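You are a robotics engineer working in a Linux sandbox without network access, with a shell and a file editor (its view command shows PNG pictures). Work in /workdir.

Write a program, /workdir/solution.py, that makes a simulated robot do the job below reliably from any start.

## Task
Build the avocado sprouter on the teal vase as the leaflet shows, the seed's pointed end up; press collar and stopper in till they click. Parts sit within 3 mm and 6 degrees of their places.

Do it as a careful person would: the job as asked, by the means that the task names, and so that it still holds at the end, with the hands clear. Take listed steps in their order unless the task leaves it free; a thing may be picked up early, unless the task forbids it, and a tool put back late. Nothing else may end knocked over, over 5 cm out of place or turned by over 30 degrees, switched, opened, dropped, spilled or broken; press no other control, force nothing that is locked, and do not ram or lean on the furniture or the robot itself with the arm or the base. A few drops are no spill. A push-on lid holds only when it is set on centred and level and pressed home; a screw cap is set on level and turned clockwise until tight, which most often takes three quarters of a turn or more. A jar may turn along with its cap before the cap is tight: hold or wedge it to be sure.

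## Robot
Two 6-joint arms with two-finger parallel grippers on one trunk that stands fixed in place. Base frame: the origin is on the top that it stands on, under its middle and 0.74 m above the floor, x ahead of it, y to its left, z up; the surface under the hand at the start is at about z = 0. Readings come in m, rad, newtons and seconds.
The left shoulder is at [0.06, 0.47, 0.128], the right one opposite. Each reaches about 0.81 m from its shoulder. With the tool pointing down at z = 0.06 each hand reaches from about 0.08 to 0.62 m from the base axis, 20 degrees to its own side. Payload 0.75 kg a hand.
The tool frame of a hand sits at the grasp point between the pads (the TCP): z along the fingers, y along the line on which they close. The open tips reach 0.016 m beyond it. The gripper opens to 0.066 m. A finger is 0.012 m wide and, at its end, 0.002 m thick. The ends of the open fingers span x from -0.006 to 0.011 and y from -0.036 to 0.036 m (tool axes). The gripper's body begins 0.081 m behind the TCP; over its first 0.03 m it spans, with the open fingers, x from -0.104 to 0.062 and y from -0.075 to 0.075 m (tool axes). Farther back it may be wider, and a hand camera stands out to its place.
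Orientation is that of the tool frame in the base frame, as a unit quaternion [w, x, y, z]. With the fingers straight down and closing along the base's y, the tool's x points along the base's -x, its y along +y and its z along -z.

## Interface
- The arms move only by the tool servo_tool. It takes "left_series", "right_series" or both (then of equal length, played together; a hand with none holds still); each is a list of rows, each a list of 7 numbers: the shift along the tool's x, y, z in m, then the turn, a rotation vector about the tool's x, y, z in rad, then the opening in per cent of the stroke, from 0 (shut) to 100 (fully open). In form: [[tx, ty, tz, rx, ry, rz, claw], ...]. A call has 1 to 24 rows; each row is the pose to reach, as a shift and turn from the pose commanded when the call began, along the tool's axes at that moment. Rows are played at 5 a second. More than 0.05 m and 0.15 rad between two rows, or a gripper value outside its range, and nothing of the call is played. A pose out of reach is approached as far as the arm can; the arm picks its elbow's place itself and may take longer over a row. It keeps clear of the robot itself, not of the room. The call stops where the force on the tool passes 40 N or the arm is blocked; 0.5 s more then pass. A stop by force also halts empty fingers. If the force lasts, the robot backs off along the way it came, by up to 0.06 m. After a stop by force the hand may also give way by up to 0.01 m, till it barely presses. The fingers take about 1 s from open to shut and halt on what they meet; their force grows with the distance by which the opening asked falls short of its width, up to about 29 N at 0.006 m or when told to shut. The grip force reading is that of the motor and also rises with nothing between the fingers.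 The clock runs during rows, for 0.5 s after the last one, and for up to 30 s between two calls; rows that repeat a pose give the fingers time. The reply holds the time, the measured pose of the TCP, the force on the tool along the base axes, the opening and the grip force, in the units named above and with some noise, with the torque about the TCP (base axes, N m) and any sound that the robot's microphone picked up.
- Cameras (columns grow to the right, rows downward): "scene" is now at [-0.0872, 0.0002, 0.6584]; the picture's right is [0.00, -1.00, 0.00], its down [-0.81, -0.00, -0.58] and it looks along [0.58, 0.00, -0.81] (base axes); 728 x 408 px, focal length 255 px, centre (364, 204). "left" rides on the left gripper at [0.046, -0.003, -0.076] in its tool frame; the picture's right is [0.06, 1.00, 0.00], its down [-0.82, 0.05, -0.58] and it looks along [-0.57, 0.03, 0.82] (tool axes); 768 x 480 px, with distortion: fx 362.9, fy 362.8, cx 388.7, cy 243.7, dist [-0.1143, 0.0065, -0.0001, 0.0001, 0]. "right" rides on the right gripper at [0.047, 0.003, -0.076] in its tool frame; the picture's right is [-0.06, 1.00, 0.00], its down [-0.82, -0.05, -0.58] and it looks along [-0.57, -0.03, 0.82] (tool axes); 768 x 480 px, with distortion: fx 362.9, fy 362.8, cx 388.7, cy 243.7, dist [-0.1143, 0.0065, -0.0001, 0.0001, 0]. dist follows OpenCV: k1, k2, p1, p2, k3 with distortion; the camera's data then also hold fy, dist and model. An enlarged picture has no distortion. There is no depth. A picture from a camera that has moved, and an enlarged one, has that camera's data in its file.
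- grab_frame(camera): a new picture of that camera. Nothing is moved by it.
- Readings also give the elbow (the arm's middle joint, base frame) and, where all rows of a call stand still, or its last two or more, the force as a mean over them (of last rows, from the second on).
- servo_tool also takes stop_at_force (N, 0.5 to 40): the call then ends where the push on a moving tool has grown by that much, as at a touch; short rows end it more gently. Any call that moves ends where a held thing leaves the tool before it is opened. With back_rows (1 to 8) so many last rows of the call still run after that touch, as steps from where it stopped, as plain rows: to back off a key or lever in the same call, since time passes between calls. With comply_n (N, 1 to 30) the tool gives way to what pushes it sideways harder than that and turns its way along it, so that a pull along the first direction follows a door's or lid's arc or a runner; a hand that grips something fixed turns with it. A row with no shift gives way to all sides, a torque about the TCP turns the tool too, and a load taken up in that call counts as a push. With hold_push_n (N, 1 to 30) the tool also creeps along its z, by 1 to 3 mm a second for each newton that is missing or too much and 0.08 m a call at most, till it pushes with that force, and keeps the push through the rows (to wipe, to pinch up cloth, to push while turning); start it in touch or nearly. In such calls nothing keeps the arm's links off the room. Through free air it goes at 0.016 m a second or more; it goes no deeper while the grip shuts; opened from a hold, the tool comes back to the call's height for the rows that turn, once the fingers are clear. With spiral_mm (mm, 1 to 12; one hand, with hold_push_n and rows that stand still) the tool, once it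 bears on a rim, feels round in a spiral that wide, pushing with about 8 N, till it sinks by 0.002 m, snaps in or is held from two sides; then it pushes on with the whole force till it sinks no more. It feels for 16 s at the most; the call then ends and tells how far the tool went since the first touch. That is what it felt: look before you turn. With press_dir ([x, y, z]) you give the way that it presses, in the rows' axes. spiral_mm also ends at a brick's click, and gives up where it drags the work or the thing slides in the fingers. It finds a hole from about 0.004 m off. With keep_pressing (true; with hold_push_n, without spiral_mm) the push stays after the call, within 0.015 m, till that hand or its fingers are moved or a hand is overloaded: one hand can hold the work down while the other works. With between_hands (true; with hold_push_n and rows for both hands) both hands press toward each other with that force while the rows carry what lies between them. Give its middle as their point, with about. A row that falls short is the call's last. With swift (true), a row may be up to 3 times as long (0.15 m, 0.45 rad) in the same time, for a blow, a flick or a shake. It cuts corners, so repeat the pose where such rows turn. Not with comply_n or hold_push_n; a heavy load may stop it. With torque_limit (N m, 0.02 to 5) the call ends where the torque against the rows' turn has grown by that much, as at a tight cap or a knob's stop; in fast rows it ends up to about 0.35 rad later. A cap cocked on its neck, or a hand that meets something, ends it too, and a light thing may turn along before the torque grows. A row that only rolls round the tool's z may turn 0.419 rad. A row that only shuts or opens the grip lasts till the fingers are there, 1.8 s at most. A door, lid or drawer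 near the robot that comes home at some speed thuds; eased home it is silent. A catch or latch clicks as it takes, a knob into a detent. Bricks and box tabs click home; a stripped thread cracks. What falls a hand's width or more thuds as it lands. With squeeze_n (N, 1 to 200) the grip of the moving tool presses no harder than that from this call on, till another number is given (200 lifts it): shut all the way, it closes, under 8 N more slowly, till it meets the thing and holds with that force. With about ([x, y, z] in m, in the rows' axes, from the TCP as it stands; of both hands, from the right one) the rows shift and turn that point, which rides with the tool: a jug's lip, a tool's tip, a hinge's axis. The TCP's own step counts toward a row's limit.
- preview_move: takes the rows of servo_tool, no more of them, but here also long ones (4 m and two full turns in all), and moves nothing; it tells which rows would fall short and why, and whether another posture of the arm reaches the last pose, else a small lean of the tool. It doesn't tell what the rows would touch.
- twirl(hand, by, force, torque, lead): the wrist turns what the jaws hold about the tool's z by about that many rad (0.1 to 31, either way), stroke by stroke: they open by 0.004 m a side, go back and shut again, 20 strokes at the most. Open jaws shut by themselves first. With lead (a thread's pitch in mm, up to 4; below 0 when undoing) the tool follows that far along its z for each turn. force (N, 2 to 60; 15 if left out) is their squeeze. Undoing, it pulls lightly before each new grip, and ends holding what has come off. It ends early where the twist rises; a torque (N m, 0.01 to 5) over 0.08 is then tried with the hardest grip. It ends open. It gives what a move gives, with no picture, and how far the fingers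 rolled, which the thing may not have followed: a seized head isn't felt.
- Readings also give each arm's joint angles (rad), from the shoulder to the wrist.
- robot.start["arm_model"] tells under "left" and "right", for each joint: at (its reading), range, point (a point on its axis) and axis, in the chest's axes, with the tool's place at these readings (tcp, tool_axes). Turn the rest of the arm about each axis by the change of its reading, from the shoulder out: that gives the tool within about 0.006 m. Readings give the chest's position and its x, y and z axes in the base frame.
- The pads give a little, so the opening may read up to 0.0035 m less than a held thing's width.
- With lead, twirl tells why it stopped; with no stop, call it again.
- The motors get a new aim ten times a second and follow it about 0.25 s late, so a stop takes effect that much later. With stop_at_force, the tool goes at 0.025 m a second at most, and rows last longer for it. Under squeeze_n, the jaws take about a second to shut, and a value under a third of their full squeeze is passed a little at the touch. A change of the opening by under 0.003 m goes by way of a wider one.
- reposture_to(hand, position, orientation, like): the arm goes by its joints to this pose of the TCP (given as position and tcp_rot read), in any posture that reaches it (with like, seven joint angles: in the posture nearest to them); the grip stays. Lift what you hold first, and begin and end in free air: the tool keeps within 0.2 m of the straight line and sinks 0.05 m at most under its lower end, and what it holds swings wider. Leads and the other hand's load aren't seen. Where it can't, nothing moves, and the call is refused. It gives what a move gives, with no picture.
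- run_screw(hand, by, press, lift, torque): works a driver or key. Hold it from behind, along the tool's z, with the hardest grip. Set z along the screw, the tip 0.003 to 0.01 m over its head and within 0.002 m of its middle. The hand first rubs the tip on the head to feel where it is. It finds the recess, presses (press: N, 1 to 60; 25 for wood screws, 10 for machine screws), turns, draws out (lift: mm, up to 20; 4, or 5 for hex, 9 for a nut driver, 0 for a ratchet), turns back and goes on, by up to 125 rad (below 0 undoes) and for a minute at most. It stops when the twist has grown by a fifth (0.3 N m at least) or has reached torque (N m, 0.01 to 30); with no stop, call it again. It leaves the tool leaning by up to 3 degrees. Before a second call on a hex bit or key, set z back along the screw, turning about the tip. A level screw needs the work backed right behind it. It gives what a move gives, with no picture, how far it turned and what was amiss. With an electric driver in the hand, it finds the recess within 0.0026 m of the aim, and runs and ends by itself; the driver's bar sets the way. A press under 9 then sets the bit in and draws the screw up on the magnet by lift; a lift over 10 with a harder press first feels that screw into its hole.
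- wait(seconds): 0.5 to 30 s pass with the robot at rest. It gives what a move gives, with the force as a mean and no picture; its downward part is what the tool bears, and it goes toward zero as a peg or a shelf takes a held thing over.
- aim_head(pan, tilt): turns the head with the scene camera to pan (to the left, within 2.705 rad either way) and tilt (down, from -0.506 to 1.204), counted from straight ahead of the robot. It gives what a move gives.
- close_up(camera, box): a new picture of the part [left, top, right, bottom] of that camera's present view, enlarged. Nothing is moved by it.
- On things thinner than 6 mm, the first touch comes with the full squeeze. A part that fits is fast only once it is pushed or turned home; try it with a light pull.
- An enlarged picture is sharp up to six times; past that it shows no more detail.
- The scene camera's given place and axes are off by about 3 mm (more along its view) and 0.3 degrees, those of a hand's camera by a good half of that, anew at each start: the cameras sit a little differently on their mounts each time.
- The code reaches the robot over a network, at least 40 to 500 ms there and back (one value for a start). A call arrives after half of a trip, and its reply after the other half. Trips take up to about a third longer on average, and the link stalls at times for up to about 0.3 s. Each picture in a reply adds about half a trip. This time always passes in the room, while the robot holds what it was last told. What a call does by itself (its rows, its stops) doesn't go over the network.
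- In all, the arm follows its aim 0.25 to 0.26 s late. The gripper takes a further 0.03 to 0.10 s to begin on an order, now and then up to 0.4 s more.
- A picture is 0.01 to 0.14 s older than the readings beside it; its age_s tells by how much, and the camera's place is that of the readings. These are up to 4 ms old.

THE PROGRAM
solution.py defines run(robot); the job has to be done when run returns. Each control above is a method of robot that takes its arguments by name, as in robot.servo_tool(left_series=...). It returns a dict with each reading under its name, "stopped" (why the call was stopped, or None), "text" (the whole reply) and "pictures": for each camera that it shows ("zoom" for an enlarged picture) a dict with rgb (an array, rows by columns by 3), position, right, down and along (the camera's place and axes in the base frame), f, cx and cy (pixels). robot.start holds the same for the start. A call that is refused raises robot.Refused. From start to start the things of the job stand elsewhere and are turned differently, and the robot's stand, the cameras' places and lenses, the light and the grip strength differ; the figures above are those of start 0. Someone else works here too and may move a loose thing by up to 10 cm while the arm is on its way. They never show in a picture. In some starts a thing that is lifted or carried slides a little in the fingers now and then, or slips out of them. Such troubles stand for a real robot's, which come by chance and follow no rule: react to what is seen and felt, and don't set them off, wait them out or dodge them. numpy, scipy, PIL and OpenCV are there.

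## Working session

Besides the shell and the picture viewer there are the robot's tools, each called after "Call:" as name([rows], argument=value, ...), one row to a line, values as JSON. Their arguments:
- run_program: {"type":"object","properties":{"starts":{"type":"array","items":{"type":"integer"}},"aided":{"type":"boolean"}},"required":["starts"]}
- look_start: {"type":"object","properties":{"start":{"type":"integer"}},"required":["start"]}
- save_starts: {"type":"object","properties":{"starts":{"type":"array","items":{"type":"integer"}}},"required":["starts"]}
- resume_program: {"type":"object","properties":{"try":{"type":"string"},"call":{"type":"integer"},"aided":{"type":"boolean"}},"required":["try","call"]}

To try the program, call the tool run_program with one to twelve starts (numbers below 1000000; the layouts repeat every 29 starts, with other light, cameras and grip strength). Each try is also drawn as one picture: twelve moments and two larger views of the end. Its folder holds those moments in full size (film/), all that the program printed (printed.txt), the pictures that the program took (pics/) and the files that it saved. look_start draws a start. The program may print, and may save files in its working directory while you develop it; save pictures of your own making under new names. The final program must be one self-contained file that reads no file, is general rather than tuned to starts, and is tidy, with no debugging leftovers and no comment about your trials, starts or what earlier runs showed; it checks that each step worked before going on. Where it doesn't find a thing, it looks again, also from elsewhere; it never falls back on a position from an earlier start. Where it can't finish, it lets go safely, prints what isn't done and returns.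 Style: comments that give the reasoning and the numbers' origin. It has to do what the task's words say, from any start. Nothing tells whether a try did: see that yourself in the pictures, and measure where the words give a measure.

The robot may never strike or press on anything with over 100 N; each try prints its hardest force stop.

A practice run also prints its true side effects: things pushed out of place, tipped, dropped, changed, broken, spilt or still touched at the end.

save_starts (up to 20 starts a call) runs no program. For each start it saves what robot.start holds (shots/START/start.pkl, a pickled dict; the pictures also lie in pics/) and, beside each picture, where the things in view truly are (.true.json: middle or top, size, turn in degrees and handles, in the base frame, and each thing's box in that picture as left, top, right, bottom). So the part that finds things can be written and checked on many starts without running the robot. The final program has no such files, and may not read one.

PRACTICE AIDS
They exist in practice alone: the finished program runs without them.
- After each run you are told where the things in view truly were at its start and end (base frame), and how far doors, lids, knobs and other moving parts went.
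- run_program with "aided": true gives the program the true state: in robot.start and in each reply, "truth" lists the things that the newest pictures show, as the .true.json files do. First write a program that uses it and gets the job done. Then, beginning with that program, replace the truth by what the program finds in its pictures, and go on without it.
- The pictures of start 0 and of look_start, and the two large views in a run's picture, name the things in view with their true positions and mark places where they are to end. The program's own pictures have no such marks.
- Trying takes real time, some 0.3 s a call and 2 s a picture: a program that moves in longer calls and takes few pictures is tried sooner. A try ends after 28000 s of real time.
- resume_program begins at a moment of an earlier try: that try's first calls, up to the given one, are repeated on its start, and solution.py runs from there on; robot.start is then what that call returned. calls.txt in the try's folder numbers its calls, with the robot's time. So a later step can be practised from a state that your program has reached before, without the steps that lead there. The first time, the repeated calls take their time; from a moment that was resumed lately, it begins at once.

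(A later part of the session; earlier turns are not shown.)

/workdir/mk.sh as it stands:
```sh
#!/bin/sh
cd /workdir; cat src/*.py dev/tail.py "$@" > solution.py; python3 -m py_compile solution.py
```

```bash
cd /workdir && cat src/85_plan.py src/90_job.py; cat dev/tail.py
```

```text
# ------------------------------------------------------------------ choosing grips

YAWS = np.arange(24) * np.pi / 12
PITCHES = np.arange(-50, 56, 7.5) * DEG
ROLLS = np.arange(-45, 46, 15) * DEG
BEST_PITCH = 10 * DEG  # the camera sees down on the work, and a little under the held part

Move = namedtuple("Move", "cost arm R load target")


def jaws_for(shape):
    return min(STROKE, 2 * shape.radius + 16 * MM)


def held(shape, axis):
    """The part between the pads, with this axis in the tool frame."""
    height = TIP_HEIGHTS[shape] + ((PAD - FINGER[:2]) @ axis).max()
    return Body(shape, PAD - axis * height, axis)


def grip_place(body, R):
    """Where the TCP goes to take the body with the tool's axes R."""
    return body.p - R @ held(body.shape, R.T @ body.axis).p


def standoff(shape):
    """How far back along the fingers the hand is clear of a part."""
    return max(35 * MM, shape.height - TIP_HEIGHTS[shape] + 12 * MM)


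def lift_over(room, target):
    """How high over its target a part's foot is clear of all that it goes into or over."""
    tops = [body.at(body.shape.height)[2] for body in room.bodies.values()
            if body.shape is not target.shape and length((body.p - target.p)[:2]) < 15 * MM]
    return max(tops, default=target.p[2]) - target.p[2]


def strain(room, arm, p, R, shape, away):
    """What each hand pose costs, together with the pose that lies away from it."""
    cost = 0
    for place in (p, p + away):
        q = arm.inverse(place, R)
        gaps, leeway = room.ball_gaps(arm, q, jaws_for(shape), skip=[shape]), arm.leeway(q)
        crowding = (np.maximum(1 - gaps / (15 * MM), 0) ** 2).sum(-1)
        cost = cost + np.where((gaps.min(-1) > 0.4 * MM) & (leeway > 0.05),
                               0.1 * crowding + 0.05 / np.maximum(leeway, 0.05)
                               + 0.2 * q[..., 3] ** 2 + 0.04 * q[..., 5] ** 2, np.inf)
    return cost


def best_setting(room, arm, load, target):
    """Cost and tool axes of the best way to set a held part at the target."""
    R = hand_axes(0.0, 0.0)
    R = swing(R @ load.axis, target.axis if target.axis[2] > 0.5
              else unit(R @ load.axis * [1, 1, 0])) @ R
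    pitch = np.arctan2(R[0, 2], -R[2, 2])
    R = about_z(YAWS) @ R
    costs = strain(room, arm, target.middle - R @ load.middle, R, load.shape,
                   UP * (lift_over(room, target) + 20 * MM))
    return costs.min() + 2 * (pitch - BEST_PITCH) ** 2, R[np.argmin(costs)]


def grips(room, arm, body):
    """Cost and tool axes of the best grip for each way that the part can sit in the hand."""
    bearing = np.arctan2(body.axis[1], body.axis[0])
    # The fingers close across the part's axis, and the hand may stand anywhere round that.
    yaws, spins = [0.0], about_z(YAWS)
    if abs(body.axis[2]) < 0.7:
        yaws, spins = [bearing, bearing + np.pi], turn(np.outer(ROLLS, body.axis))
    for yaw in yaws:
        for pitch in PITCHES:
            R = spins @ hand_axes(yaw, pitch)
            places = np.array([grip_place(body, axes) for axes in R])
            costs = strain(room, arm, places, R, body.shape, -R[..., 2] * standoff(body.shape))
            if np.isfinite(costs.min()):
                yield costs.min(), R[np.argmin(costs)]


def free_spots(room, shape):
    """A few clear places on the table that both hands reach, the roomiest first."""
    spots = level_grid([0.1, -0.2], (16, 18), 0.02).reshape(-1, 3)
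    spots = spots[room.beyond_tray(spots) > shape.radius + 15 * MM]
    # The gripper is some 4 cm wider at the height of the vase than a part is at its foot.
    space = np.minimum(room.gaps(spots + 0.02 * UP, [shape]),
                       room.gaps(spots + 0.1 * UP, [shape]) - 0.04)
    reach = np.max([length((spots - arm.shoulder)[:, :2]) for arm in room.arms], 0)
    worth = np.where(space > shape.radius + 8 * MM, np.minimum(space, 0.08) - 0.5 * reach, -9)
    for _ in range(4):
        if worth.max() > -9:
            spot = spots[np.argmax(worth)]
            worth[length(spots - spot) < 0.07] = -9
            yield spot


def holds_on(room, body):
    """The ways to take a loose part, as moves that have no target yet."""
    return [Move(cost, arm, R, held(body.shape, R.T @ body.axis), None)
            for arm in room.arms if arm.calibrated for cost, R in grips(room, arm, body)]


def plan_move(room, holds, seat):
    """The best move of a part with one of these holds: to its seat or, where none serves for
    that, to a spot on the table from which one does, righting the part on the way."""

    def best(moves):
        return min(moves, key=lambda move: move.cost, default=Move(np.inf, *[None] * 4))

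    def towards(target, choices, extra=0.0):
        return best(hold._replace(target=target, cost=hold.cost + extra
                                  + best_setting(room, hold.arm, hold.load, target)[0])
                    for hold in choices)

    moves = [towards(seat, holds)] if seat else []
    log("  direct", round(best(moves).cost, 2))  # DEBUG
    if holds and best(moves).cost > 4.5:  # two easy moves cost about that much together
        shape = holds[0].load.shape
        for spot in free_spots(room, shape):
            stand = Body(shape, spot)
            onward = towards(seat, holds_on(room, stand)).cost if seat else 0
            # No grip gives half a turn, so a part on its head is first laid on its side.
            side = Body(shape, spot + [-shape.height / 2, 0, shape.radius], [1, 0, 0])
            moves += [towards(stand, holds, onward), towards(side, holds, 12)]
    if not np.isfinite(best(moves).cost):
        raise Setback("no hold serves for the next part where it is")
    return best(moves)


# ------------------------------------------------------------------ the job

# Newtons beyond the arm's friction: a touch, and a press that is twice what a catch needs.
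TOUCH, PRESS = 5, 16
# A part counts as seated inside these, which leaves the task's 3 mm and 6 degrees room
# for the error of measuring.
SEATED = 2.3 * MM, 4.5 * DEG
ATTEMPTS = 7  # for any one part


class Job:
    def __init__(self, robot):
        self.link = Link(robot)
        self.scout = Scout(self.link)
        self.room, self.arms = self.scout.room, self.scout.arms

    def pick(self, arm, body, R, wary):
        """Take a loose part with the tool's axes near R and lift it clear."""
        shape, scout, room = body.shape, self.scout, self.room
        arm.opening = STROKE
        scout.go(arm, arm.inverse(grip_place(body, R) - R[:, 2] * standoff(shape), R), wary)
        scout.calibration.learn(arm, arm.look())
        view = arm.look_at(body)
        found = scout.on_pile(shape, view) if body.p[2] > VASE.height - 0.02 \
            else scout.recognise(shape, body.middle, view, 12 * MM)
        show(view, [found], "standoff")  # DEBUG
        log("  standoff", np.round((found.middle - body.middle) / MM, 1), np.round(found.axis, 2), round(found.score, 2), truth(found))  # DEBUG
        if found.score < FOUND:
            raise Setback(f"the {shape.name} is no longer where it was")
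        room.enter(found)
        if angle_between(found.axis, body.axis) > 25 * DEG:
            return False
        # The pads close square to the part's axis, however it leans or lies.
        R = swing(R[:, 1], unit(R[:, 1] - found.axis * (found.axis @ R[:, 1]))) @ R
        p = grip_place(found, R)
        near = p - 0.6 * R[:, 2] * standoff(shape)
        arm.opening = jaws_for(shape)
        arm.glide(near, R)
        arm.settle(near, R, 2 * MM)
        arm.glide(p + 1.5 * MM * UP, R, 0.025)
        log("  arrive", np.round((arm.pose[0] - p) / MM, 1))  # DEBUG
        arm.settle(p, R, 0.8 * MM)
        arm.grip(0.0)
        log("  width", arm.width)  # DEBUG
        if not -6 * MM < arm.width - 2 * shape.radius < 2 * MM:
            arm.grip(jaws_for(shape))
            raise Setback(f"the fingers did not close on the {shape.name}")
        arm.load = room.bodies.pop(shape).within(*arm.pose)
        arm.load.p[1] -= arm.load.middle[1]  # closing centres it
        arm.glide(arm.pose[0] + (lift_over(room, found) + 20 * MM) * UP, R)
        self.sight_load(arm, arm.look_at(arm.load.carried(*arm.pose)))
        return True

    def sight_load(self, arm, view):
        """Measure how the held part now sits in the fingers."""
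        p, R = arm.pose
        # It can slide along the pads and swing about the line between them.
        body = refit(arm.load.carried(p, R), [view], R * [MM, 0.5 * MM, 0.7 * MM],
                     R * [DEG, 1.5 * DEG, DEG], np.outer(np.arange(-30, 31, 10) * DEG, R[:, 1]),
                     plane=R.T[::2])
        show(view, [body], "load")  # DEBUG
        log("  load", np.round((body.within(p, R).middle - arm.load.middle) / MM, 1), np.round(np.cross(arm.load.axis, body.within(p, R).axis) / DEG, 1), round(body.score, 2), arm.width, truth(body))  # DEBUG
        if not arm.holding:
            raise Setback(f"the {body.shape.name} slipped out of the fingers")
        if body.score > 0.7 * FOUND:
            arm.load = body.within(p, R)

    def look_past_load(self, arm, target):
        """A picture of the held part and of where it goes, with the part measured and masked."""
        view = arm.look_at(arm.load.carried(*arm.pose), Body(COLLAR, target.p))
        self.sight_load(arm, view)
        if not target.shape.glass:
            view.open[grown(view.covered(arm.load.carried(*arm.pose).surface()), 2)] = 0
        return view

    def sight_seat(self, shape, views, reach):
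        """Find the pile, and then within its play the part that this one goes on."""
        room, support = self.room, SEATS[shape][0]
        pile, = slide([room.pile()], views[0], reach)
        pile = fit(pile, views, np.array([2, 2, 1]) * MM, 0.15 * DEG, 1.5 * MM)
        show(views[-1], [pile], "seat")  # DEBUG
        if pile.score < FOUND:
            raise Setback("the vase is no longer where it was")
        room.enter(pile)
        found = fit(room.bodies[support], views, np.array([0.6, 0.6, 0.2]) * MM, 0.15 * DEG, MM,
                    room.near(support, pile.p))
        log("  seat", support.name, np.round(pile.p / MM, 1), round(pile.score, 2), np.round((found.p - room.bodies[support].p) / MM, 1), round(found.score, 2), truth(found))  # DEBUG
        room.enter(found)
        return room.seat(shape)

    @staticmethod
    def aim_for(arm, target, R):
        """The hand's pose, near the axes R, that brings the held part to the target."""
        if angle_between(R @ arm.load.axis, target.axis) > 10 * DEG:
            raise Setback(f"the {target.shape.name} has swung in the fingers")
        R = swing(R @ arm.load.axis, target.axis) @ R
        return target.p - R @ arm.load.p, R

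    def lower(self, arm, target, R, depth):
        """Bring the held part down its last depth in short steps that keep it centred, and
        press if a click is due. Gives the height over the target at which it has stopped."""
        link, pops = self.link, self.link.pops
        friction, lead, height = arm.force[2], arm.aim - arm.read, np.inf
        due = not link.latched and np.isfinite(depth)
        for step in range(40):
            miss = target.p - arm.tip()
            if height + miss[2] > MM:  # still sinking freely
                friction, lead = min(arm.force[2], friction + 2), arm.aim - arm.read
            height = -miss[2]
            log("   lower", np.round(-miss / MM, 1), "tilt", round(arm.tilt(arm.joints, R) / DEG, 1), "push", round(arm.force[2] - max(friction, 2), 1), link.latched)  # DEBUG
            # A catch begins to bite 4 mm over its seat; higher up, only a rim pushes back.
            limit = PRESS if due and height < 5.5 * MM else TOUCH
            if arm.force[2] > max(friction, 2) + limit or link.pops > pops \
                    or (link.latched or height < -3 * MM if due else height < 0.8 * MM):
                break
            off_centre = height > depth and length(miss[:2]) > (0.6 + 0.06 * step) * MM
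            floor = depth + 2 * MM if off_centre else -4 * MM if due else -0.3 * MM
            stride = 2.5 * MM if height > 4 * MM else 1.5 * MM
            arm.nudge(np.r_[0.7 * miss[:2], -np.clip(height - floor, 0, stride)], R)
        # Left pressing, the hand would jump down as the fingers open.
        if arm.force[2] > friction + 1.5:
            arm.play([arm.read + lead] * 2)
        return height

    def press_home(self, arm, seat, R, depth):
        """Tells whether the held part went to its full depth."""
        link = self.link
        link.latched &= seat.shape not in CLICKING
        for _ in range(4):
            pops = link.pops
            if self.lower(arm, seat, R, depth) > 2 * MM:
                return False
            if link.latched and link.pops == pops:
                break
            # A catch gives when it is pressed askew, and takes again once it is relieved.
            for _ in range(8):
                miss = seat.at(2.5 * MM) - arm.tip()
                if miss[2] > MM:
                    arm.nudge(0.7 * miss, R)
        return True

    def let_go(self, arm, R):
        shape = arm.load.shape
        self.room.enter(arm.load.carried(*arm.pose))
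        arm.load = None
        arm.grip(jaws_for(shape))
        arm.glide(arm.pose[0] - R[:, 2] * standoff(shape), R, 0.03)

    def set_down(self, arm, target, wary):
        """Put the held part on the table."""
        R = best_setting(self.room, arm, arm.load, target)[1]
        axis = R @ arm.load.axis
        target = Body(target.shape, target.middle - axis * target.shape.height / 2, axis)
        p, R = self.aim_for(arm, target, R)
        self.scout.go(arm, arm.inverse(p + 20 * MM * UP, R), wary)
        self.look_past_load(arm, target)
        p, R = self.aim_for(arm, target, R)
        arm.glide(p + 5 * MM * UP, R, 0.025)
        self.lower(arm, target, R, np.inf)
        self.let_go(arm, R)

    def mount(self, arm, seat):
        """Put the held part in its seat, and see whether it has stayed there."""
        shape, room = seat.shape, self.room
        p, R = self.aim_for(arm, seat, best_setting(room, arm, arm.load, seat)[1])
        rise, depth = lift_over(room, seat), SEATS[shape][0].height - SEATS[shape][1]
        # The hand first stands a little beyond the seat, so that the camera sees past the part.
        hover = p + UP * (rise + 15 * MM)
        beyond = np.clip(0.024 - (seat.at(rise) - hover) @ R[:, 0], 0, 0.035) * -R[:, 0] * [1, 1, 0]
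        postures = arm.inverse(hover + np.outer([1, 0.5, 0], beyond), R)
        self.scout.go(arm, [*postures[room.admits(arm, postures, 8 * MM)], postures[-1]][0])
        views = [self.look_past_load(arm, seat)]
        seat = self.sight_seat(shape, views, 12 * MM)
        p, R = self.aim_for(arm, seat, R)
        arm.glide(p + UP * (rise + 10 * MM), R)
        arm.settle(p + UP * (rise + 10 * MM), R, 2.5 * MM)
        # From this posture the elbow and wrist alone bring the part home, upright.
        entry = arm.flexed(arm.inverse(p, R), UP * (depth + 5 * MM))
        if arm.tilt(entry, R) > MOST_TILT:
            entry = arm.inverse(p + UP * (depth + 5 * MM), R)
        arm.glide(*arm.forward(entry), 0.025)
        views.append(self.look_past_load(arm, seat))
        seat = self.sight_seat(shape, views, 2 * MM)
        R = self.aim_for(arm, seat, R)[1]
        if not self.press_home(arm, seat, R, depth):
            arm.glide(arm.pose[0] + UP * (rise + 10 * MM), R, 0.025)
            return False
        self.let_go(arm, R)
        view = arm.look_at(seat)
        body = self.scout.on_pile(shape, view)
        show(view, [body], "set")  # DEBUG
        log("  set", np.round((body.middle - seat.middle) / MM, 1), np.round(body.axis[:2] / DEG, 1), round(body.score, 2), truth(body))  # DEBUG
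        if body.score < FOUND:
            raise Setback(f"the {shape.name} is not on the vase")
        room.enter(body)
        if shape in CLICKING and not self.link.latched \
                or length(body.middle - seat.middle) > SEATED[0] \
                or angle_between(body.axis, UP) > SEATED[1]:
            return False
        room.enter(Body(shape, np.r_[body.middle[:2], seat.p[2]]))
        room.built.append(shape)
        return True

    def carrier(self):
        return next((arm for arm in self.arms if arm.load), None)

    def advance(self, wary):
        """One move of the next part towards its seat."""
        room, shape, arm = self.room, PARTS[len(self.room.built)], self.carrier()
        if arm is None:
            for idle in self.arms:
                self.scout.park(idle)
            if wary:
                self.scout.confirm()
            body = room.where(shape)
            move = plan_move(room, holds_on(room, body), room.seat(shape))
            arm = move.arm
            note(shape.name, arm.side, round(move.cost, 2), "pitch", round(np.arcsin(move.R[2, 0]) / -DEG), np.round(move.target.p, 3))  # DEBUG
            if not self.pick(arm, body, move.R, wary):
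                return
        seat = room.seat(shape) if arm.load.shape is shape else None
        target = plan_move(room, [Move(0, arm, None, arm.load, None)], seat).target
        if target is seat:
            done = self.mount(arm, seat)
            if not done:  # DEBUG
                note("  NOT SEATED", shape.name)  # DEBUG
        else:
            self.set_down(arm, target, wary)

    def regroup(self):
        """After a setback: both arms out of the way, and a fresh look at everything."""
        for arm in self.arms:
            if arm.load:
                arm.grip(0.0)
                if not arm.holding:
                    arm.load = None
            self.scout.park(arm)
        self.scout.survey()
        self.scout.look_round()

    def build(self):
        self.scout.begin()
        attempts, upset = [0] * len(PARTS), False
        while len(self.room.built) < len(PARTS) and max(attempts) < ATTEMPTS:
            try:
                if upset:
                    self.regroup()
                stage = len(self.room.built)
                attempts[stage] += 1
                self.advance(wary=attempts[stage] < 5)
                upset = False
            except Setback as setback:
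                note("Setback:", setback)  # DEBUG
                attempts[len(self.room.built)] += upset
                upset = True
        for arm in self.arms:
            self.scout.park(arm)
        view = self.scout.zoom_on(self.room.pile())  # DEBUG
        for shape in self.room.built:  # DEBUG
            body = self.scout.on_pile(shape, view)  # DEBUG
            log("final", shape.name, np.round((body.middle - self.room.seat(shape).middle) / MM, 1), np.round(body.axis[:2] / DEG, 1), round(body.score, 2), truth(body))  # DEBUG


def run(robot):
    robot = Spy(robot)  # DEBUG
    job = Job(robot)
    robot.job = job  # DEBUG
    job.build()


import pickle, time
CALLS=[0]; TRUTH={}; QUIET=[False]
TN={'vase':'sprouting vase','collar':'cork collar','cradle':'seed cradle','seed':'avocado seed','dome':'glass dome','stopper':'vent stopper'}
np.set_printoptions(suppress=True,linewidth=200)
def log(*a,**k):
    with open('log.txt','a') as f: print(*a,file=f,**k)
def note(*a):
    print(f'[{CALLS[0]}]',*a); log(f'[{CALLS[0]}]',*a)
def pack(v):
    if not isinstance(v,View): return v
    d={k:x for k,x in v.__dict__.items() if k not in('log','cells')}
    d['rgb']=np.uint8(v.rgb) if v.rgb.dtype==np.uint8 else np.float16(v.rgb); d['open']=np.uint8(v.open); return d
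def keep(*a):
    with open('keep.pkl','ab') as f: pickle.dump([pack(x) for x in a],f)
class Spy:
    def __init__(self,r): self.r=r; self.start=r.start; self.Refused=r.Refused; keep('start',{k:v for k,v in r.start.items()})
    def __getattr__(self,n):
        def f(**k):
            CALLS[0]+=1; out=getattr(self.r,n)(**k)
            if out.get('pictures'): TRUTH.clear()
            for t in out.get('truth',[]) or []: TRUTH[t['name']]=t
            if out.get('heard') or out.get('stopped'): note('   heard',out.get('heard'),'stopped',out.get('stopped'))
            if 'short' in out.get('text',''): note([l for l in out['text'].split('\n') if 'short' in l])
            return out
        return f
def truth(b):
    t=TRUTH.get(TN[b.shape.name]); me=f"mine {np.round(b.middle/MM,1)} {angle_between(b.axis,UP)/DEG:.1f}"
    return '| '+me if t is None else f"| true {t['centre']} tilt {t['tilt']} "+me
def show(v,bodies,tag):
    im=(255*(v.rgb[...,::-1]/255.)**.7).astype(np.uint8).copy()
    im[cv2.Canny(np.uint8(v.open*255),50,100)>0]=(255,0,255)
    for b in bodies:
        for u in v.project(b.edges(v)[0]): cv2.circle(im,tuple(int(x) for x in u*16),18,(0,255,0),-1,cv2.LINE_AA,4)
    cv2.imwrite(f'dbg_{CALLS[0]:03d}_{tag}.jpg',im)
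import os
def snapshot(job):
    G={id(v):k for k,v in Job.__init__.__globals__.items() if isinstance(v,Shape) or isinstance(v,type) and v.__module__==Job.__module__}
    class P(pickle.Pickler):
        def persistent_id(s,o):
            if id(o) in G: return ('g',G[id(o)])
            if isinstance(o,Spy): return ('robot',0)
            if isinstance(o,np.ndarray) and o.size>200000:
                n=f'big_{id(o)}.npy'
                if not os.path.exists(n): np.save(n,o)
                return ('f',n)
    with open(f'state_{CALLS[0]}.pkl','wb') as f: P(f).dump(job)
def restore(robot):
    d,c=open('/workdir/dev/resume.txt').read().split(); CALLS[0]=int(c)
    class U(pickle.Unpickler):
        def persistent_load(s,p): return Job.__init__.__globals__[p[1]] if p[0]=='g' else robot if p[0]=='robot' else np.load(f'/workdir/runs/{d}/{p[1]}')
    job=U(open(f'/workdir/runs/{d}/state_{c}.pkl','rb')).load()
    for a in job.arms: a.play([a.aim])
    return job
```

```bash
cd /workdir && ./mk.sh; ls runs/022_start64 | head -100 | tr '\n' ' '; echo; cat runs/022_start64/printed.txt; cat runs/022_start58/printed.txt; cat dev/x2.py; cat dev/ed.py; cat mont.py
```

```text
calls.txt dbg_013_find.jpg dbg_014_find.jpg dbg_015_find.jpg dbg_016_find.jpg dbg_017_find.jpg dbg_018_find.jpg dbg_046_standoff.jpg dbg_054_load.jpg dbg_056_load.jpg dbg_056_seat.jpg dbg_061_load.jpg dbg_061_seat.jpg dbg_074_set.jpg dbg_085_standoff.jpg dbg_091_load.jpg dbg_093_load.jpg dbg_093_seat.jpg dbg_098_load.jpg dbg_098_seat.jpg dbg_110_set.jpg dbg_118_gone_look_at.jpg dbg_118_gone_zoom_on.jpg dbg_126_find.jpg dbg_127_find.jpg dbg_128_find.jpg dbg_129_find.jpg dbg_136_standoff.jpg dbg_147_load.jpg dbg_149_load.jpg dbg_149_seat.jpg dbg_154_load.jpg dbg_154_seat.jpg dbg_169_set.jpg dbg_178_standoff.jpg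 dbg_186_load.jpg dbg_188_load.jpg dbg_188_seat.jpg dbg_192_load.jpg dbg_192_seat.jpg dbg_202_load.jpg dbg_202_seat.jpg dbg_205_load.jpg dbg_205_seat.jpg dbg_214_load.jpg dbg_214_seat.jpg dbg_217_load.jpg dbg_217_seat.jpg dbg_228_set.jpg dbg_237_standoff.jpg dbg_248_load.jpg dbg_251_load.jpg dbg_251_seat.jpg dbg_256_load.jpg dbg_256_seat.jpg dbg_269_set.jpg film film.png keep.pkl log.txt pics printed.txt recs.pkl solution.py 
[40] collar right 1.06 pitch 18 [0.249 0.067 0.104]
[71]    heard snap stopped None
[78] cradle right 1.26 pitch 25 [0.258 0.067 0.114]
[113] seed right 1.15 pitch 18 [0.257 0.069 0.12 ]
[118] Setback: the seed is no longer where it was
[130] seed right 1.0 pitch 18 [0.249 0.068 0.123]
[172] dome left 0.28 pitch 10 [0.255 0.07  0.121]
[199]    heard pop stopped None
[200]   NOT SEATED dome
[211]    heard snap stopped None
[212]   NOT SEATED dome
[230] stopper right 2.34 pitch -42 [0.253 0.068 0.199]
[266]    heard snap stopped None
[45] collar left 0.92 pitch 10 [0.333 0.071 0.104]
[73]    heard snap stopped None
[78] cradle right 1.26 pitch 25 [0.334 0.07  0.117]
[117] seed right 1.54 pitch 25 [0.334 0.071 0.121]
[154] dome right 1.29 pitch 33 [0.334 0.071 0.125]
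[192] stopper right 2.7 pitch -41 [0.334 0.072 0.199]
[219]    heard snap, pop stopped None
[234]    heard snap stopped None
[235]    heard pop stopped None
[237]    heard snap stopped None
[246]    heard pop stopped None
[251]    heard snap stopped None
[252]    heard pop stopped None
[265]    heard snap stopped None
[266]    heard pop stopped None
[268]    heard snap stopped None
def run(robot):
    robot=Spy(robot); job=restore(robot); sc,room=job.scout,job.room
    L,Rt=job.arms; c=room.bodies[COLLAR]; out=[]; p0,R0=L.pose
    def shot(tag):
        pix=Rt.lens.project(c.at(.006),Rt.camera(Rt.read)); v=Rt.look([pix[0]-80,pix[1]-50,pix[0]+80,pix[1]+50])
        out.append((tag,CALLS[0],0,L.force,job.link.latched,pack(v),0,c.p)); note(len(out)-1,tag,np.round((L.pose[0]-p0)/MM,1),np.round(turn_vector(R0.T@L.pose[1])/DEG,1),L.force)
    def mv(tag,d=(0,0,0),r=(0,0,0),n=1):
        for i in range(n):
            p,R=L.nominal.forward(L.aim); t=p+R@PAD; R=R@turn(np.array(r)*DEG); q=L.nominal.inverse(t-R@PAD+np.array(d)*MM,R)
            L.play([(L.aim+q)/2,q,q]); shot(tag)
    L.grip(0.); shot('grip')
    mv('dn',d=(0,0,-2),n=2)
    mv('roll',r=(1,0,0),n=4); mv('unroll',r=(-1,0,0),n=4)
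    mv('twist',r=(0,0,3),n=3); mv('untwist',r=(0,0,-3),n=3)
    L.grip(STROKE); shot('open'); L.grip(0.); shot('grip')
    mv('up',d=(0,0,2),n=12)
    L.grip(STROKE); shot('open'); mv('rest',n=2)
    pickle.dump(out,open('o.pkl','wb'))
def sub(f,a,b):
    f='/workdir/src/'+f; s=open(f).read(); assert s.count(a)==1,(f,a,s.count(a)); open(f,'w').write(s.replace(a,b))
def cut(f,a,b,new):
    f='/workdir/src/'+f; s=open(f).read(); i=s.index(a); j=len(s) if b is None else s.index(b,i); open(f,'w').write(s[:i]+new+s[j:])
import sys,cv2,numpy as np
def mont(files,out,cols=2,scale=1.0,label=True):
    ims=[cv2.imread(f) if isinstance(f,str) else f for f in files]
    h=max(i.shape[0] for i in ims); w=max(i.shape[1] for i in ims)
    rows=(len(ims)+cols-1)//cols
    M=np.zeros((rows*h,cols*w,3),np.uint8)
    for k,i in enumerate(ims):
        i=i.copy()
        if label and isinstance(files[k],str): cv2.putText(i,'/'.join(files[k].split('/')[-3:]),(3,int(14/min(scale,1))),0,0.45/min(scale,1),(0,255,255),max(1,int(1/scale)))
        M[k//cols*h:k//cols*h+i.shape[0],k%cols*w:k%cols*w+i.shape[1]]=i
    if scale!=1: M=cv2.resize(M,None,fx=scale,fy=scale,interpolation=cv2.INTER_AREA if scale<1 else cv2.INTER_CUBIC)
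    cv2.imwrite(out,M)
if __name__=='__main__':
    mont(sys.argv[4:],sys.argv[1],int(sys.argv[2]),float(sys.argv[3]))
```

View /workdir/start0/pics/000_scene.png

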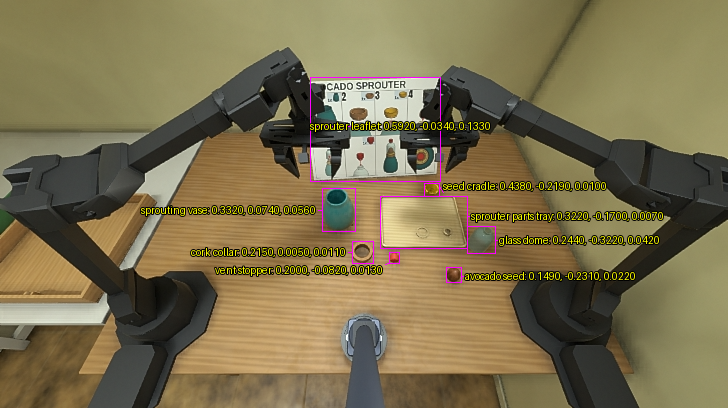

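```bash
cd /workdir && awk '/^\[172\]/,/^\[230\]/' runs/022_start64/log.txt | grep -v "confirm\|refit\|route" | cut -c1-190 | head -120
```

```text
[172] dome left 0.28 pitch 10 [0.255 0.07  0.121]
learn left 0.74 11 moved [-0.4  0.1  0.1] [-0.03  0.03 -0.  ] rms 2.64
    dome [0.64, 0.13, 0.15, 0.12, 0.18]
  standoff [ 0.4  1.1 -0.3] [-0. -0.  1.] 0.64 | true [0.119, 0.019, 0.042] tilt 0 mine [124.2  19.9  41.1] 0.3
  arrive [-0.9  3.3 -1.5]
    nudge [ 0.7 -2.5  1.1] err [ 0.3  2.1 -2.4] want [ 0.   0.  -3.1  2.2 -7.4] got [ 1.9  3.3 -0.2  0.7 -3.5] F [-0.3  3.   0.7]
    nudge [-0.1 -2.2  2.1] err [-0.1  0.9 -1.8] want [ 0.   0.  -7.4 -2.3  1.7] got [-0.2 -0.3 -0.1 -1.4 -6.2] F [-1.5  3.2  0.2]
    nudge [ 0.1 -1.2  1.9] err [ 0.4 -0.1  0.3] want [ 0.   0.  -6.9 -0.8  5.7] got [  0.4   1.3 -10.2   0.1  10.2] F [-0.6  5.6 -0.8]
  width 0.0533
  load [ 2.5 -0.1 -0.3] [-0.  -0.3  0. ] 0.62 0.0533 | true [0.119, 0.024, 0.054] tilt 1 mine [124.1  24.1  53.5] 0.9
  direct 0.14
  load [ 0. -0. -0.] [-0.  0.  0.] 0.56 0.0533 | true [0.257, 0.058, 0.22] tilt 1 mine [260.8  61.5 219.6] 0.7
  seat cradle [252.4  69.4  -0.2] 0.7 [ 0.1 -0.   0. ] 0.79 | true [0.249, 0.066, 0.126] tilt 0 mine [252.7  69.4 126. ] 0.0
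    nudge [-1.2 -0.5 -4. ] err [-0.1  0.4  0.1] want [  0.    0.   13.2  -5.  -11.8] got [ -1.1  -1.4  14.7  -2.8 -12. ] F [ 3.8 -7.6  1.5]
  load [-0.  0.  0.] [ 0.  0. -0.] 0.57 0.0533 | true [0.249, 0.064, 0.189] tilt 1 mine [252.8  67.6 189.1] 1.1
  seat cradle [252.4  69.3  -0.4] 0.65 [ 0.1 -0.   0. ] 0.74 | true [0.249, 0.066, 0.126] tilt 0 mine [252.7  69.4 125.8] 0.0
   lower [ 0.5 -2.4 22.5] tilt 1.1 push -1.4 True
    nudge [-0.4  1.7 -2.5] err [-2.8  3.3 -3.5] want [ 0.  -0.   7.7  1.5 -1.4] got [-2.6 -6.7 27.5  2.1 -6.3] F [ 0.2 -2.7 -0.8]
   lower [-2.6  2.6 16.5] tilt 0.4 push -2.8 True
    nudge [ 1.8 -1.8 -2.5] err [ 0.3 -0.5  1.4] want [  0.    0.    9.5   3.6 -19.9] got [  0.3   0.1   4.9   3.3 -17.1] F [ 0.9 -2.2  1.2]
   lower [-0.5  0.3 15.4] tilt 1.0 push -0.8 True
    nudge [ 0.3 -0.2 -2.5] err [-0.7  0.8  0.4] want [  0.    0.    8.6   0.9 -10.8] got [-0.3 -0.3  7.1  0.4 -5. ] F [ 0.8 -3.2  1.4]
   lower [-0.8  0.9 13.3] tilt 0.9 push -0.6 True
    nudge [ 0.6 -0.6 -1.1] err [-0.6  0.9 -0.3] want [ 0.   0.   4.1  1.1 -7.8] got [ 0.2  0.1  4.5  0.  -4.1] F [ 0.4 -1.   0.8]
   lower [-0.8  1.1 11.9] tilt 0.9 push -1.2 True
    nudge [ 0.6 -0.8 -0. ] err [ 0.7 -0.3 -0.8] want [ 0.   0.   0.4  0.8 -4.4] got [ 0.2  0.1  3.2  2.6 -9.8] F [ 1.  -2.2  2.3]
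   lower [ 0.5  0.  11.2] tilt 1.3 push 0.3 True
    nudge [-0.3 -0.  -2.5] err [ 0.6 -0.7  1.8] want [ 0.  -0.   8.4 -1.1 -8.7] got [-0.9 -0.5  3.7  1.5 -7.3] F [ 2.1 -3.   4.1]
   lower [ 0.8 -0.7 10.4] tilt 1.5 push 2.1 True
[199]    heard pop stopped None
    nudge [-0.5  0.5 -0. ] err [ 0.1  0.2 -0.9] want [ 0.  -0.   0.  -1.1  2.8] got [ 0.8 -0.8  3.7 -1.7 -0.5] F [ 0.9 -1.9  0. ]
   lower [0.3 0.  9.5] tilt 1.4 push -2.0 False
[200]   NOT SEATED dome
  direct 0.14
  load [ 0.2 -0.1 -0.1] [ 0.2  1.7 -0. ] 0.6 0.0533 | true [0.254, 0.058, 0.223] tilt 2 mine [257.1  61.7 222.1] 2.1
  seat cradle [252.2  69.4  -0.3] 0.69 [ 0.1 -0.   0. ] 0.74 | true [0.249, 0.066, 0.126] tilt 0 mine [252.4  69.4 125.9] 0.0
  load [-0.   0.  -0.1] [ 0. -0. -0.] 0.57 0.0533 | true [0.251, 0.064, 0.184] tilt 0 mine [254.   67.8 183.3] 0.3
  seat cradle [252.2  69.3  -0.5] 0.65 [ 0.1 -0.  -0. ] 0.7 | true [0.249, 0.066, 0.126] tilt 0 mine [252.4  69.4 125.7] 0.0
   lower [ 1.5 -1.3 16.9] tilt 0.4 push -1.7 False
    nudge [-1.1  0.9 -2.5] err [-0.   1.1  1.3] want [ 0.  -0.   7.8 -2.2 -3.2] got [-0.3 -5.6 11.4  0.1 -3.2] F [0.5 0.2 0.8]
   lower [ 0.4  0.7 15.7] tilt 0.5 push -1.2 False
    nudge [-0.3 -0.5 -2.5] err [-1.5  0.5 -1.4] want [  0.    0.    8.6  -1.9 -10.7] got [ -0.3  -0.1  12.7  -5.7 -10.8] F [ 0.  -1.2  1.4]
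   lower [-1.3  0.8 11.8] tilt 0.7 push -0.6 False
    nudge [ 0.9 -0.5 -0. ] err [-1.   0.6 -0.3] want [ 0.   0.   0.4  2.5 -4. ] got [-0.2  0.2  0.7 -0.1 -0.5] F [ 0.7 -0.9  1.3]
   lower [-1.4  0.8 11.5] tilt 0.7 push -0.7 False
    nudge [ 1.  -0.5 -0. ] err [-0.9  0.4 -0.1] want [ 0.   0.   0.4  2.8 -4.2] got [ 0.1  0.   0.4  0.  -1.2] F [-0.9  2.6 -1. ]
   lower [-1.3  0.6 11.4] tilt 0.7 push -3.0 False
    nudge [ 0.9 -0.5 -0. ] err [ 1.  -0.1  0.1] want [ 0.   0.   0.4  2.6 -3.6] got [-0.1  0.4 -0.4  6.4 -4.8] F [-1.   2.   0.2]
   lower [ 0.6  0.1 11.5] tilt 0.4 push -1.8 False
[211]    heard snap stopped None
    nudge [-0.4 -0.1 -2.5] err [ 1.4 -1.4  1.2] want [ 0.  -0.   8.4 -1.7 -8.8] got [  0.2  -0.5   5.9   0.7 -13.4] F [ 0.4 -1.   4.5]
   lower [ 1.6 -1.4 10.3] tilt 0.4 push 1.1 True
[212]   NOT SEATED dome
  direct 0.14
  load [ 0. -0.  0.] [0.  0.3 0. ] 0.59 0.0533 | true [0.253, 0.059, 0.224] tilt 0 mine [256.8  61.6 224. ] 0.4
  seat cradle [252.4  69.1  -0.2] 0.68 [ 0.1 -0.   0. ] 0.76 | true [0.249, 0.066, 0.126] tilt 0 mine [252.5  69.1 126. ] 0.0
  load [ 0.  -0.  -0.2] [ 0.  -0.1 -0. ] 0.58 0.0533 | true [0.251, 0.063, 0.187] tilt 1 mine [254.4  66.1 186.8] 0.8
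  seat cradle [252.2  69.2  -0.4] 0.66 [0.1 0.  0. ] 0.73 | true [0.249, 0.066, 0.126] tilt 0 mine [252.5  69.3 125.8] 0.0
   lower [ 2.4 -3.5 20.2] tilt 0.8 push -0.8 True
    nudge [-1.7  2.5 -2.5] err [-0.4  1.5 -0.1] want [ 0.  -0.   6.9 -2.   4.4] got [ 0.5 -8.  18.6 -1.8 -2.5] F [ 0.7 -3.2  0.7]
   lower [ 0.3  0.5 17.6] tilt 0.4 push -1.3 True
    nudge [-0.2 -0.3 -2.5] err [0.2 0.2 0.7] want [  0.   -0.    8.5  -1.4 -10.1] got [-0.1  1.   4.7 -0.  -5.7] F [ 1.9 -2.6  1.5]
   lower [ 0.3  0.3 15.8] tilt 0.4 push -0.5 True
    nudge [-0.2 -0.2 -2.5] err [-0.2 -0.  -2.4] want [ 0.  -0.   8.5 -1.1 -9.7] got [ -1.   -0.6  17.6   0.  -19.3] F [ 1.8 -3.6  1.1]
   lower [-0.1  0.1 10.9] tilt 0.4 push -0.9 True
    nudge [ 0.1 -0.1 -2.5] err [-0.4  0.3  0.7] want [ 0.  -0.   8.5  0.3 -9.9] got [-0.3 -0.1  6.1 -0.1 -5.5] F [ 0.3 -3.6  2.3]
   lower [-0.4  0.3  9.1] tilt 0.4 push 0.0 True
    nudge [ 0.3 -0.2 -2.5] err [-0.4  0.3 -0.3] want [  0.   -0.    8.7   0.9 -11. ] got [ -0.1   0.1   9.4  -0.  -10.1] F [ 0.3 -2.9  0.7]
   lower [-0.5  0.4  6.3] tilt 0.4 push -1.3 True
    nudge [ 0.4 -0.3 -2.5] err [-0.2 -0.1  1.3] want [  0.   -0.    8.8   1.1 -11.5] got [-0.2  0.5  3.6  0.5 -5.6] F [-0.2  0.2  2.1]
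   lower [-0.4  0.   5.1] tilt 0.5 push 0.0 True
    nudge [ 0.3 -0.  -2.5] err [-0.5 -0.2  0.9] want [  0.   -0.    8.6   1.  -10.3] got [-0.1 -0.   5.6 -0.8 -6.6] F [-0.8 -0.9  2.2]
   lower [-0.6 -0.2  3.5] tilt 0.6 push 0.0 True
    nudge [ 0.4  0.1 -1.5] err [-0.  -0.2 -1.9] want [ 0.  -0.   5.2  1.8 -6.2] got [ -1.2  -1.5  14.3   3.6 -17.6] F [-0.8  0.4  2.3]
   lower [-0.2 -0.3  0. ] tilt 0.9 push 0.0 True
  set [ 0.4 -1.5 -0.3] [ 0.  -0.4] 0.69 | true [0.249, 0.064, 0.167] tilt 0 mine [252.8  67.7 166.3] 0.4
  direct 2.34
[230] stopper right 2.34 pitch -42 [0.253 0.068 0.199]
```

```bash
cd /workdir && awk '/^\[192\]/,0' runs/022_start58/log.txt | grep -v "confirm\|refit\|route" | sed 's/want.*F/F/' | cut -c1-150 | head -150
```

```text
[192] stopper right 2.7 pitch -41 [0.334 0.072 0.199]
learn right 0.82 17 moved [ 0.5 -0.3 -0.2] [-0.03 -0.   -0.07] rms 0.67
    stopper [0.25, 0.22, 0.29, 0.57, 0.97]
  standoff [-0.7 -1.2  0.2] [-1.    0.07 -0.  ] 0.97 | true [0.2, -0.082, 0.013] tilt 90 mine [200.3 -87.4  13.3] 90.1
    nudge [ 1.  -0.7 -1.5] err [-0.5  2.2  0.1] F [-0.8  1.7  2.1]
    nudge [ 0.6 -1.8 -0.4] err [-0.  -0.6 -1.1] F [ 0.3 -1.4  1.5]
  arrive [-0.7  0.7  1.2]
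    nudge [ 0.5 -0.5 -0.9] err [ 0.1  1.2 -0.5] F [-0.3  0.1  1.8]
    nudge [ 0.  -1.1  0.2] err [-0.1  0.4 -0.7] F [0.6 0.3 2.1]
    nudge [ 0.1 -0.6  0.5] err [-0.1  0.5 -0.5] F [-0.1  3.7  2.9]
  width 0.0243
  load [ 1.  -0.1 -0.3] [ 0.2 -0.6 -0.2] 0.93 0.0246 | true [0.201, -0.084, 0.03] tilt 90 mine [201.  -89.6  30.1] 89.8
  direct 1.64
  load [-0.1 -0.   0.2] [ 0. -0. -0.] 0.97 0.0246 | true [0.334, 0.074, 0.235] tilt 0 mine [336.9  70.2 237.2] 0.4
  seat dome [335.2  73.6   0.4] 0.59 [-0. -0.  0.] 0.59 | true [0.331, 0.076, 0.167] tilt 0 mine [335.3  73.5 167.4] 0.0
  load [-0.   0.   0.1] [-0. -0.  0.] 0.96 0.0246 | true [0.332, 0.077, 0.221] tilt 0 mine [335.1  73.7 222.5] 0.5
  seat dome [335.   73.4   0.6] 0.65 [-0. -0.  0.] 0.65 | true [0.331, 0.076, 0.167] tilt 0 mine [335.   73.3 167.6] 0.0
   lower [-0.   0.3 11.1] tilt 0.5 push 0.0 False
    nudge [ 0.  -0.2 -2.5] err [-0.6 -1.6 -6.9] F [0.  1.  1.8]
   lower [-0.6 -1.5  1.7] tilt 0.8 push -0.2 False
    nudge [ 0.5  1.  -1.5] err [ 0.  -0.3  1.7] F [ 0.4 -0.5  2.2]
   lower [-0.2 -0.8  1.9] tilt 0.6 push 0.2 False
    nudge [ 0.1  0.6 -1.5] err [0.1 0.1 1.5] F [0.2 0.1 5.1]
   lower [ 0.1 -0.2  1.9] tilt 0.4 push 3.1 False
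[219]    heard snap, pop stopped None
    nudge [-0.   0.1 -1.5] err [-0.   0.2  0.2] F [2.2 2.1 6.8]
   lower [-0.   0.1  0.6] tilt 0.3 push 3.0 False
    nudge [ 0.  -0.1 -1.5] err [0.5 1.4 1.6] F [2.5 3.3 9.6]
   lower [0.5 1.4 0.7] tilt 0.4 push 5.8 False
    nudge [-0.3 -1.  -1.5] err [0.4 0.6 1.4] F [3.5 3.7 9.8]
   lower [0.6 1.  0.7] tilt 0.6 push 6.0 False
    nudge [-0.4 -0.7 -1.5] err [-0.4 -0.9  1.2] F [ 0.6 -0.2  7.2]
   lower [-0.3 -0.6  0.4] tilt 0.4 push 3.4 False
    nudge [ 0.2  0.4 -1.5] err [-0.2 -0.4  1.4] F [ 1.1  2.  11.9]
   lower [-0.3 -0.6  0.3] tilt 0.4 push 8.1 False
    nudge [ 0.2  0.4 -1.5] err [-0.1 -0.1  1.5] F [ 1.1  2.5 10.9]
   lower [-0.1 -0.2  0.3] tilt 0.7 push 7.1 False
    nudge [ 0.1  0.2 -1.5] err [-0.   0.1  1.5] F [ 1.2  1.4 12.8]
   lower [-0.   0.   0.3] tilt 0.9 push 9.0 False
    nudge [ 0.  -0.  -1.5] err [-0.   0.2  1.6] F [ 0.1  0.8 13.1]
   lower [-0.1  0.2  0.5] tilt 1.0 push 9.3 False
    nudge [ 0.  -0.1 -1.5] err [0.2 0.7 1.5] F [ 0.3  1.4 13.1]
   lower [0.2 0.8 0.4] tilt 1.5 push 9.3 False
    nudge [-0.1 -0.5 -1.5] err [0.1 0.4 1.4] F [ 0.   2.  14.1]
   lower [0.1 0.6 0.3] tilt 1.7 push 10.3 False
    nudge [-0.1 -0.4 -1.5] err [0.1 0.3 1.5] F [ 0.8  2.4 13.7]
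   lower [0.1 0.5 0.3] tilt 1.7 push 9.9 False
    nudge [-0.1 -0.3 -1.5] err [-0.   0.2  1.4] F [ 1.2  2.7 13.5]
   lower [0.  0.3 0.3] tilt 1.9 push 9.7 False
    nudge [-0.  -0.2 -1.5] err [0.  0.2 1.5] F [ 0.8  1.1 15.1]
   lower [0.  0.3 0.3] tilt 2.0 push 11.3 False
    nudge [-0.  -0.2 -1.5] err [-0.   0.1  1.5] F [ 0.2  0.6 15.5]
   lower [-0.   0.2  0.3] tilt 2.0 push 11.7 False
    nudge [ 0.  -0.1 -1.5] err [0.3 0.2 1.3] F [ 0.8  0.9 17.6]
   lower [0.3 0.2 0.1] tilt 2.3 push 13.8 False
[234]    heard snap stopped None
    nudge [-0.2 -0.2 -1.5] err [0.3 0.5 1.6] F [ 0.4  0.2 18.4]
   lower [0.3 0.5 0.2] tilt 2.4 push 14.6 True
[235]    heard pop stopped None
    nudge [-0.5 -1.   1.6] err [ 0.2  0.2 -1.5] F [-0.2  0.9  5.1]
[237]    heard snap stopped None
    nudge [-0.3 -0.5  1.6] err [-0.8 -1.9 -1.3] F [-2.7 -4.6  0. ]
    nudge [0.5 1.2 1.4] err [-0.6 -1.  -1.3] F [-2.3 -4.1  0.9]
    nudge [0.5 1.1 1.4] err [-0.1  0.2 -0.9] F [ 0.  -0.8  2.5]
    nudge [0.2 0.2 1. ] err [-0.1 -0.2 -1.3] F [ 0.3 -1.1  0.4]
    nudge [0.1 0.2 1.2] err [-0.2 -0.2 -1.4] F [-2.1 -3.  -0.9]
    nudge [0.1 0.2 1.4] err [-0.2 -0.  -1.3] F [-2.2 -6.1 -1.4]
    nudge [0.2 0.1 1.3] err [-0.3 -0.5 -0.9] F [-2.7 -7.4 -4.1]
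   lower [-0.3 -0.6  1. ] tilt 1.8 push -6.1 True
    nudge [ 0.2  0.4 -1.3] err [0.4 0.5 1.4] F [-0.4 -2.4 -0.2]
   lower [0.3 0.4 1.1] tilt 2.0 push -2.2 True
    nudge [-0.2 -0.2 -1.4] err [0.3 0.4 1.1] F [0.8 0.6 4.7]
   lower [0.4 0.5 0.8] tilt 2.1 push 2.7 True
[246]    heard pop stopped None
    nudge [-0.2 -0.4 -1.1] err [0.3 0.5 1. ] F [1.1 1.2 4.1]
   lower [0.4 0.6 0.7] tilt 2.1 push 2.1 False
    nudge [-0.3 -0.4  1.1] err [ 0.3  0.5 -0.6] F [-3.2 -7.  -3.3]
    nudge [-0.3 -0.5  0.8] err [0.1 0.1 1. ] F [-3.1 -8.7 -3.1]
   lower [0.2 0.3 3.2] tilt 1.6 push -5.1 False
    nudge [-0.2 -0.2 -1.5] err [-0.2  0.8 -0.8] F [-0.9 -1.4 -0.4]
   lower [-0.1  0.9  0.9] tilt 1.8 push -2.4 False
[251]    heard snap stopped None
    nudge [ 0.1 -0.6 -1.5] err [0.8 0.6 1.3] F [0.8 1.8 4.8]
   lower [0.8 0.8 0.7] tilt 1.8 push 2.8 True
[252]    heard pop stopped None
    nudge [-0.5 -0.6  1.3] err [-0.6 -1.  -1.2] F [-3.2 -5.9 -2.7]
    nudge [0.3 0.5 1.2] err [-0.3 -0.2  0.4] F [-3.7 -7.3 -3.2]
   lower [-0.4 -0.4  2.4] tilt 1.2 push -5.2 False
    nudge [ 0.3  0.3 -1.5] err [-0.1  0.7  1.9] F [ 0.3 -0.1  1.4]
   lower [-0.2  0.5  2.8] tilt 1.5 push -0.6 False
    nudge [ 0.2 -0.4 -1.5] err [-0.   0.7  0.8] F [ 0.8 -0.4  2.2]
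   lower [-0.1  0.9  2.1] tilt 1.6 push 0.2 False
    nudge [ 0.1 -0.6 -1.5] err [ 0.8  0.9 -0. ] F [1.2 0.6 3. ]
   lower [0.8 1.1 0.6] tilt 1.8 push 1.0 False
    nudge [-0.6 -0.8 -1.5] err [0.4 0.8 1.5] F [1.8 2.2 6.2]
   lower [0.7 1.1 0.6] tilt 1.8 push 4.2 False
    nudge [-0.5 -0.8 -1.5] err [0.4 0.4 1.4] F [1.7 1.9 6.6]
   lower [0.6 0.8 0.5] tilt 1.9 push 4.6 False
    nudge [-0.4 -0.5 -1.5] err [0.3 0.5 1.1] F [3.  5.2 7.8]
   lower [0.5 0.7 0.1] tilt 1.8 push 5.8 False
    nudge [-0.3 -0.5 -1.5] err [0.2 0.1 1.4] F [2.5 3.4 8.9]
   lower [0.3 0.4 0. ] tilt 1.9 push 6.9 False
    nudge [-0.2 -0.3 -1.5] err [-0.  -0.   1.6] F [0.9 1.8 9.4]
   lower [0.1 0.1 0.1] tilt 1.8 push 7.4 False
    nudge [-0.1 -0.  -1.5] err [-0.   0.2  1.5] F [2.  2.6 9.8]
   lower [-0.   0.2  0.1] tilt 2.0 push 7.8 False
    nudge [ 0.  -0.1 -1.5] err [-0.2  0.   1.4] F [ 1.4  3.1 11.2]
   lower [-0.2  0.1  0. ] tilt 2.1 push 9.2 False
[265]    heard snap stopped None
    nudge [ 0.2 -0.  -1.5] err [-0.2  0.1  1.6] F [ 2.   2.5 10.4]
   lower [-0.3  0.1  0.2] tilt 2.4 push 8.4 True
[266]    heard pop stopped None
    nudge [-0.1 -0.3  1.6] err [-0.2 -0.5 -1.6] F [-1.7 -2.3  0.4]
[268]    heard snap stopped None
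    nudge [0.1 0.3 1.6] err [-0.5 -1.  -1.6] F [-2.3 -3.9 -1.6]
    nudge [0.4 0.8 1.6] err [-0.4 -0.9 -1.4] F [-1.7 -3.6 -0.4]
    nudge [0.4 0.9 1.4] err [ 0.3  0.  -0.6] F [-1.  -2.6 -0.2]
    nudge [-0.1  0.2  0.9] err [ 0.2 -0.2 -0.9] F [-3. -7. -3.]
    nudge [-0.2  0.2  0.9] err [-0.  -0.9 -1.3] F [-1.7 -5.8 -3.5]
    nudge [-0.   0.7  1.2] err [ 0.2 -0.1  0.4] F [-3.  -7.4 -4.8]
  set [-0.5 -0.3  2.1] [ 0.1 -0. ] 0.94 | true [0.331, 0.077, 0.211] tilt 0 mine [334.6  73.  213.6] 0.1
final collar [-0.5 -2.1 -0.5] [ 0.3 -1.2] 0.81 | true [0.332, 0.075, 0.115] tilt 0 mine [334.5  71.3 114.6] 1.3
final cradle [-0.4 -1.4 -0.4] [-0.3 -0.3] 0.7 | true [0.332, 0.076, 0.126] tilt 0 mine [334.6  72.  126.4] 0.4
final seed [-1.2 -1.  -0.9] [0.2 0.2] 0.73 | true [0.331, 0.076, 0.145] tilt 0 mine [333.8  72.3 144.6] 0.3
final dome [ 0.2 -0.5 -0.3] [1.  0.3] 0.69 | true [0.331, 0.077, 0.167] tilt 0 mine [335.2  72.9 167.3] 1.0
final stopper [ 0.2 -0.6 -0. ] [-0.9 -0.1] 0.86 | true [0.331, 0.077, 0.211] tilt 0 mine [335.3  72.7 211.5] 0.9
```

```bash
cd /workdir && grep -h "heard" runs/*/printed.txt | sed 's/.*heard//' | sort | uniq -c | sort -rn | head -20; for d in runs/*; do n=$(grep -c "pop" $d/printed.txt); [ $n -gt 0 ] && echo $d $(grep -o "heard [a-z, ]* st\|^\[[0-9]*\] [a-z]* \(left\|right\)" $d/printed.txt | sed 's/heard //; s/ st$//' | tr '\n' '|'); done; head -3 runs/022_start58/calls.txt; sed -n 217,221p runs/022_start58/calls.txt | cut -c1-300
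```

```text
     21  snap stopped None
      9  pop stopped None
      6  snap
      2  snap, pop stopped None
      1  thud stopped stopped in row 8 (right hand): the held thing left the tool; the commanded pose is now the measured one
      1  pop
      1  None stopped stopped in row 6 (right hand): the force on the tool passed its limit at 44 N (the readings are from after the stop); the commanded pose is now the measured one
      1  None stopped stopped in row 5 (right hand): the force on the tool passed its limit at 49 N (the readings are from after the stop); the commanded pose is now the measured one
      1  None stopped stopped in row 22 (right hand): the force on the tool passed its limit at 48 N (the readings are from after the stop); the commanded pose is now the measured one
runs/014_start31
runs/016_start39 [41] collar left|snap|[72] cradle right|[108] seed right|[145] dome right|[189] stopper right|snap|pop|
runs/018_start39
runs/022_start42 [47] collar right|snap|[84] cradle left|[127] seed right|[160] dome right|pop|snap|thud stopped|[250] dome right|
runs/022_start48 [44] collar right|snap|[85] cradle right|[184] seed right|[224] dome left|[257] stopper right|[271] stopper right|[301] stopper right|snap, pop|snap|pop|snap|
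runs/022_start58 [45] collar left|snap|[78] cradle right|[117] seed right|[154] dome right|[192] stopper right|snap, pop|snap|pop|snap|pop|snap|pop|snap|pop|snap|
runs/022_start64 [40] collar right|snap|[78] cradle right|[113] seed right|[130] seed right|[172] dome left|pop|snap|[230] stopper right|snap|
runs/026_start58 pop|
1 5.1 s servo_tool
2 9.6 s servo_tool
3 10.9 s aim_head
217 385.8 s servo_tool
218 386.8 s servo_tool
219 387.9 s servo_tool
220 389.0 s servo_tool
221 390.1 s servo_tool
```

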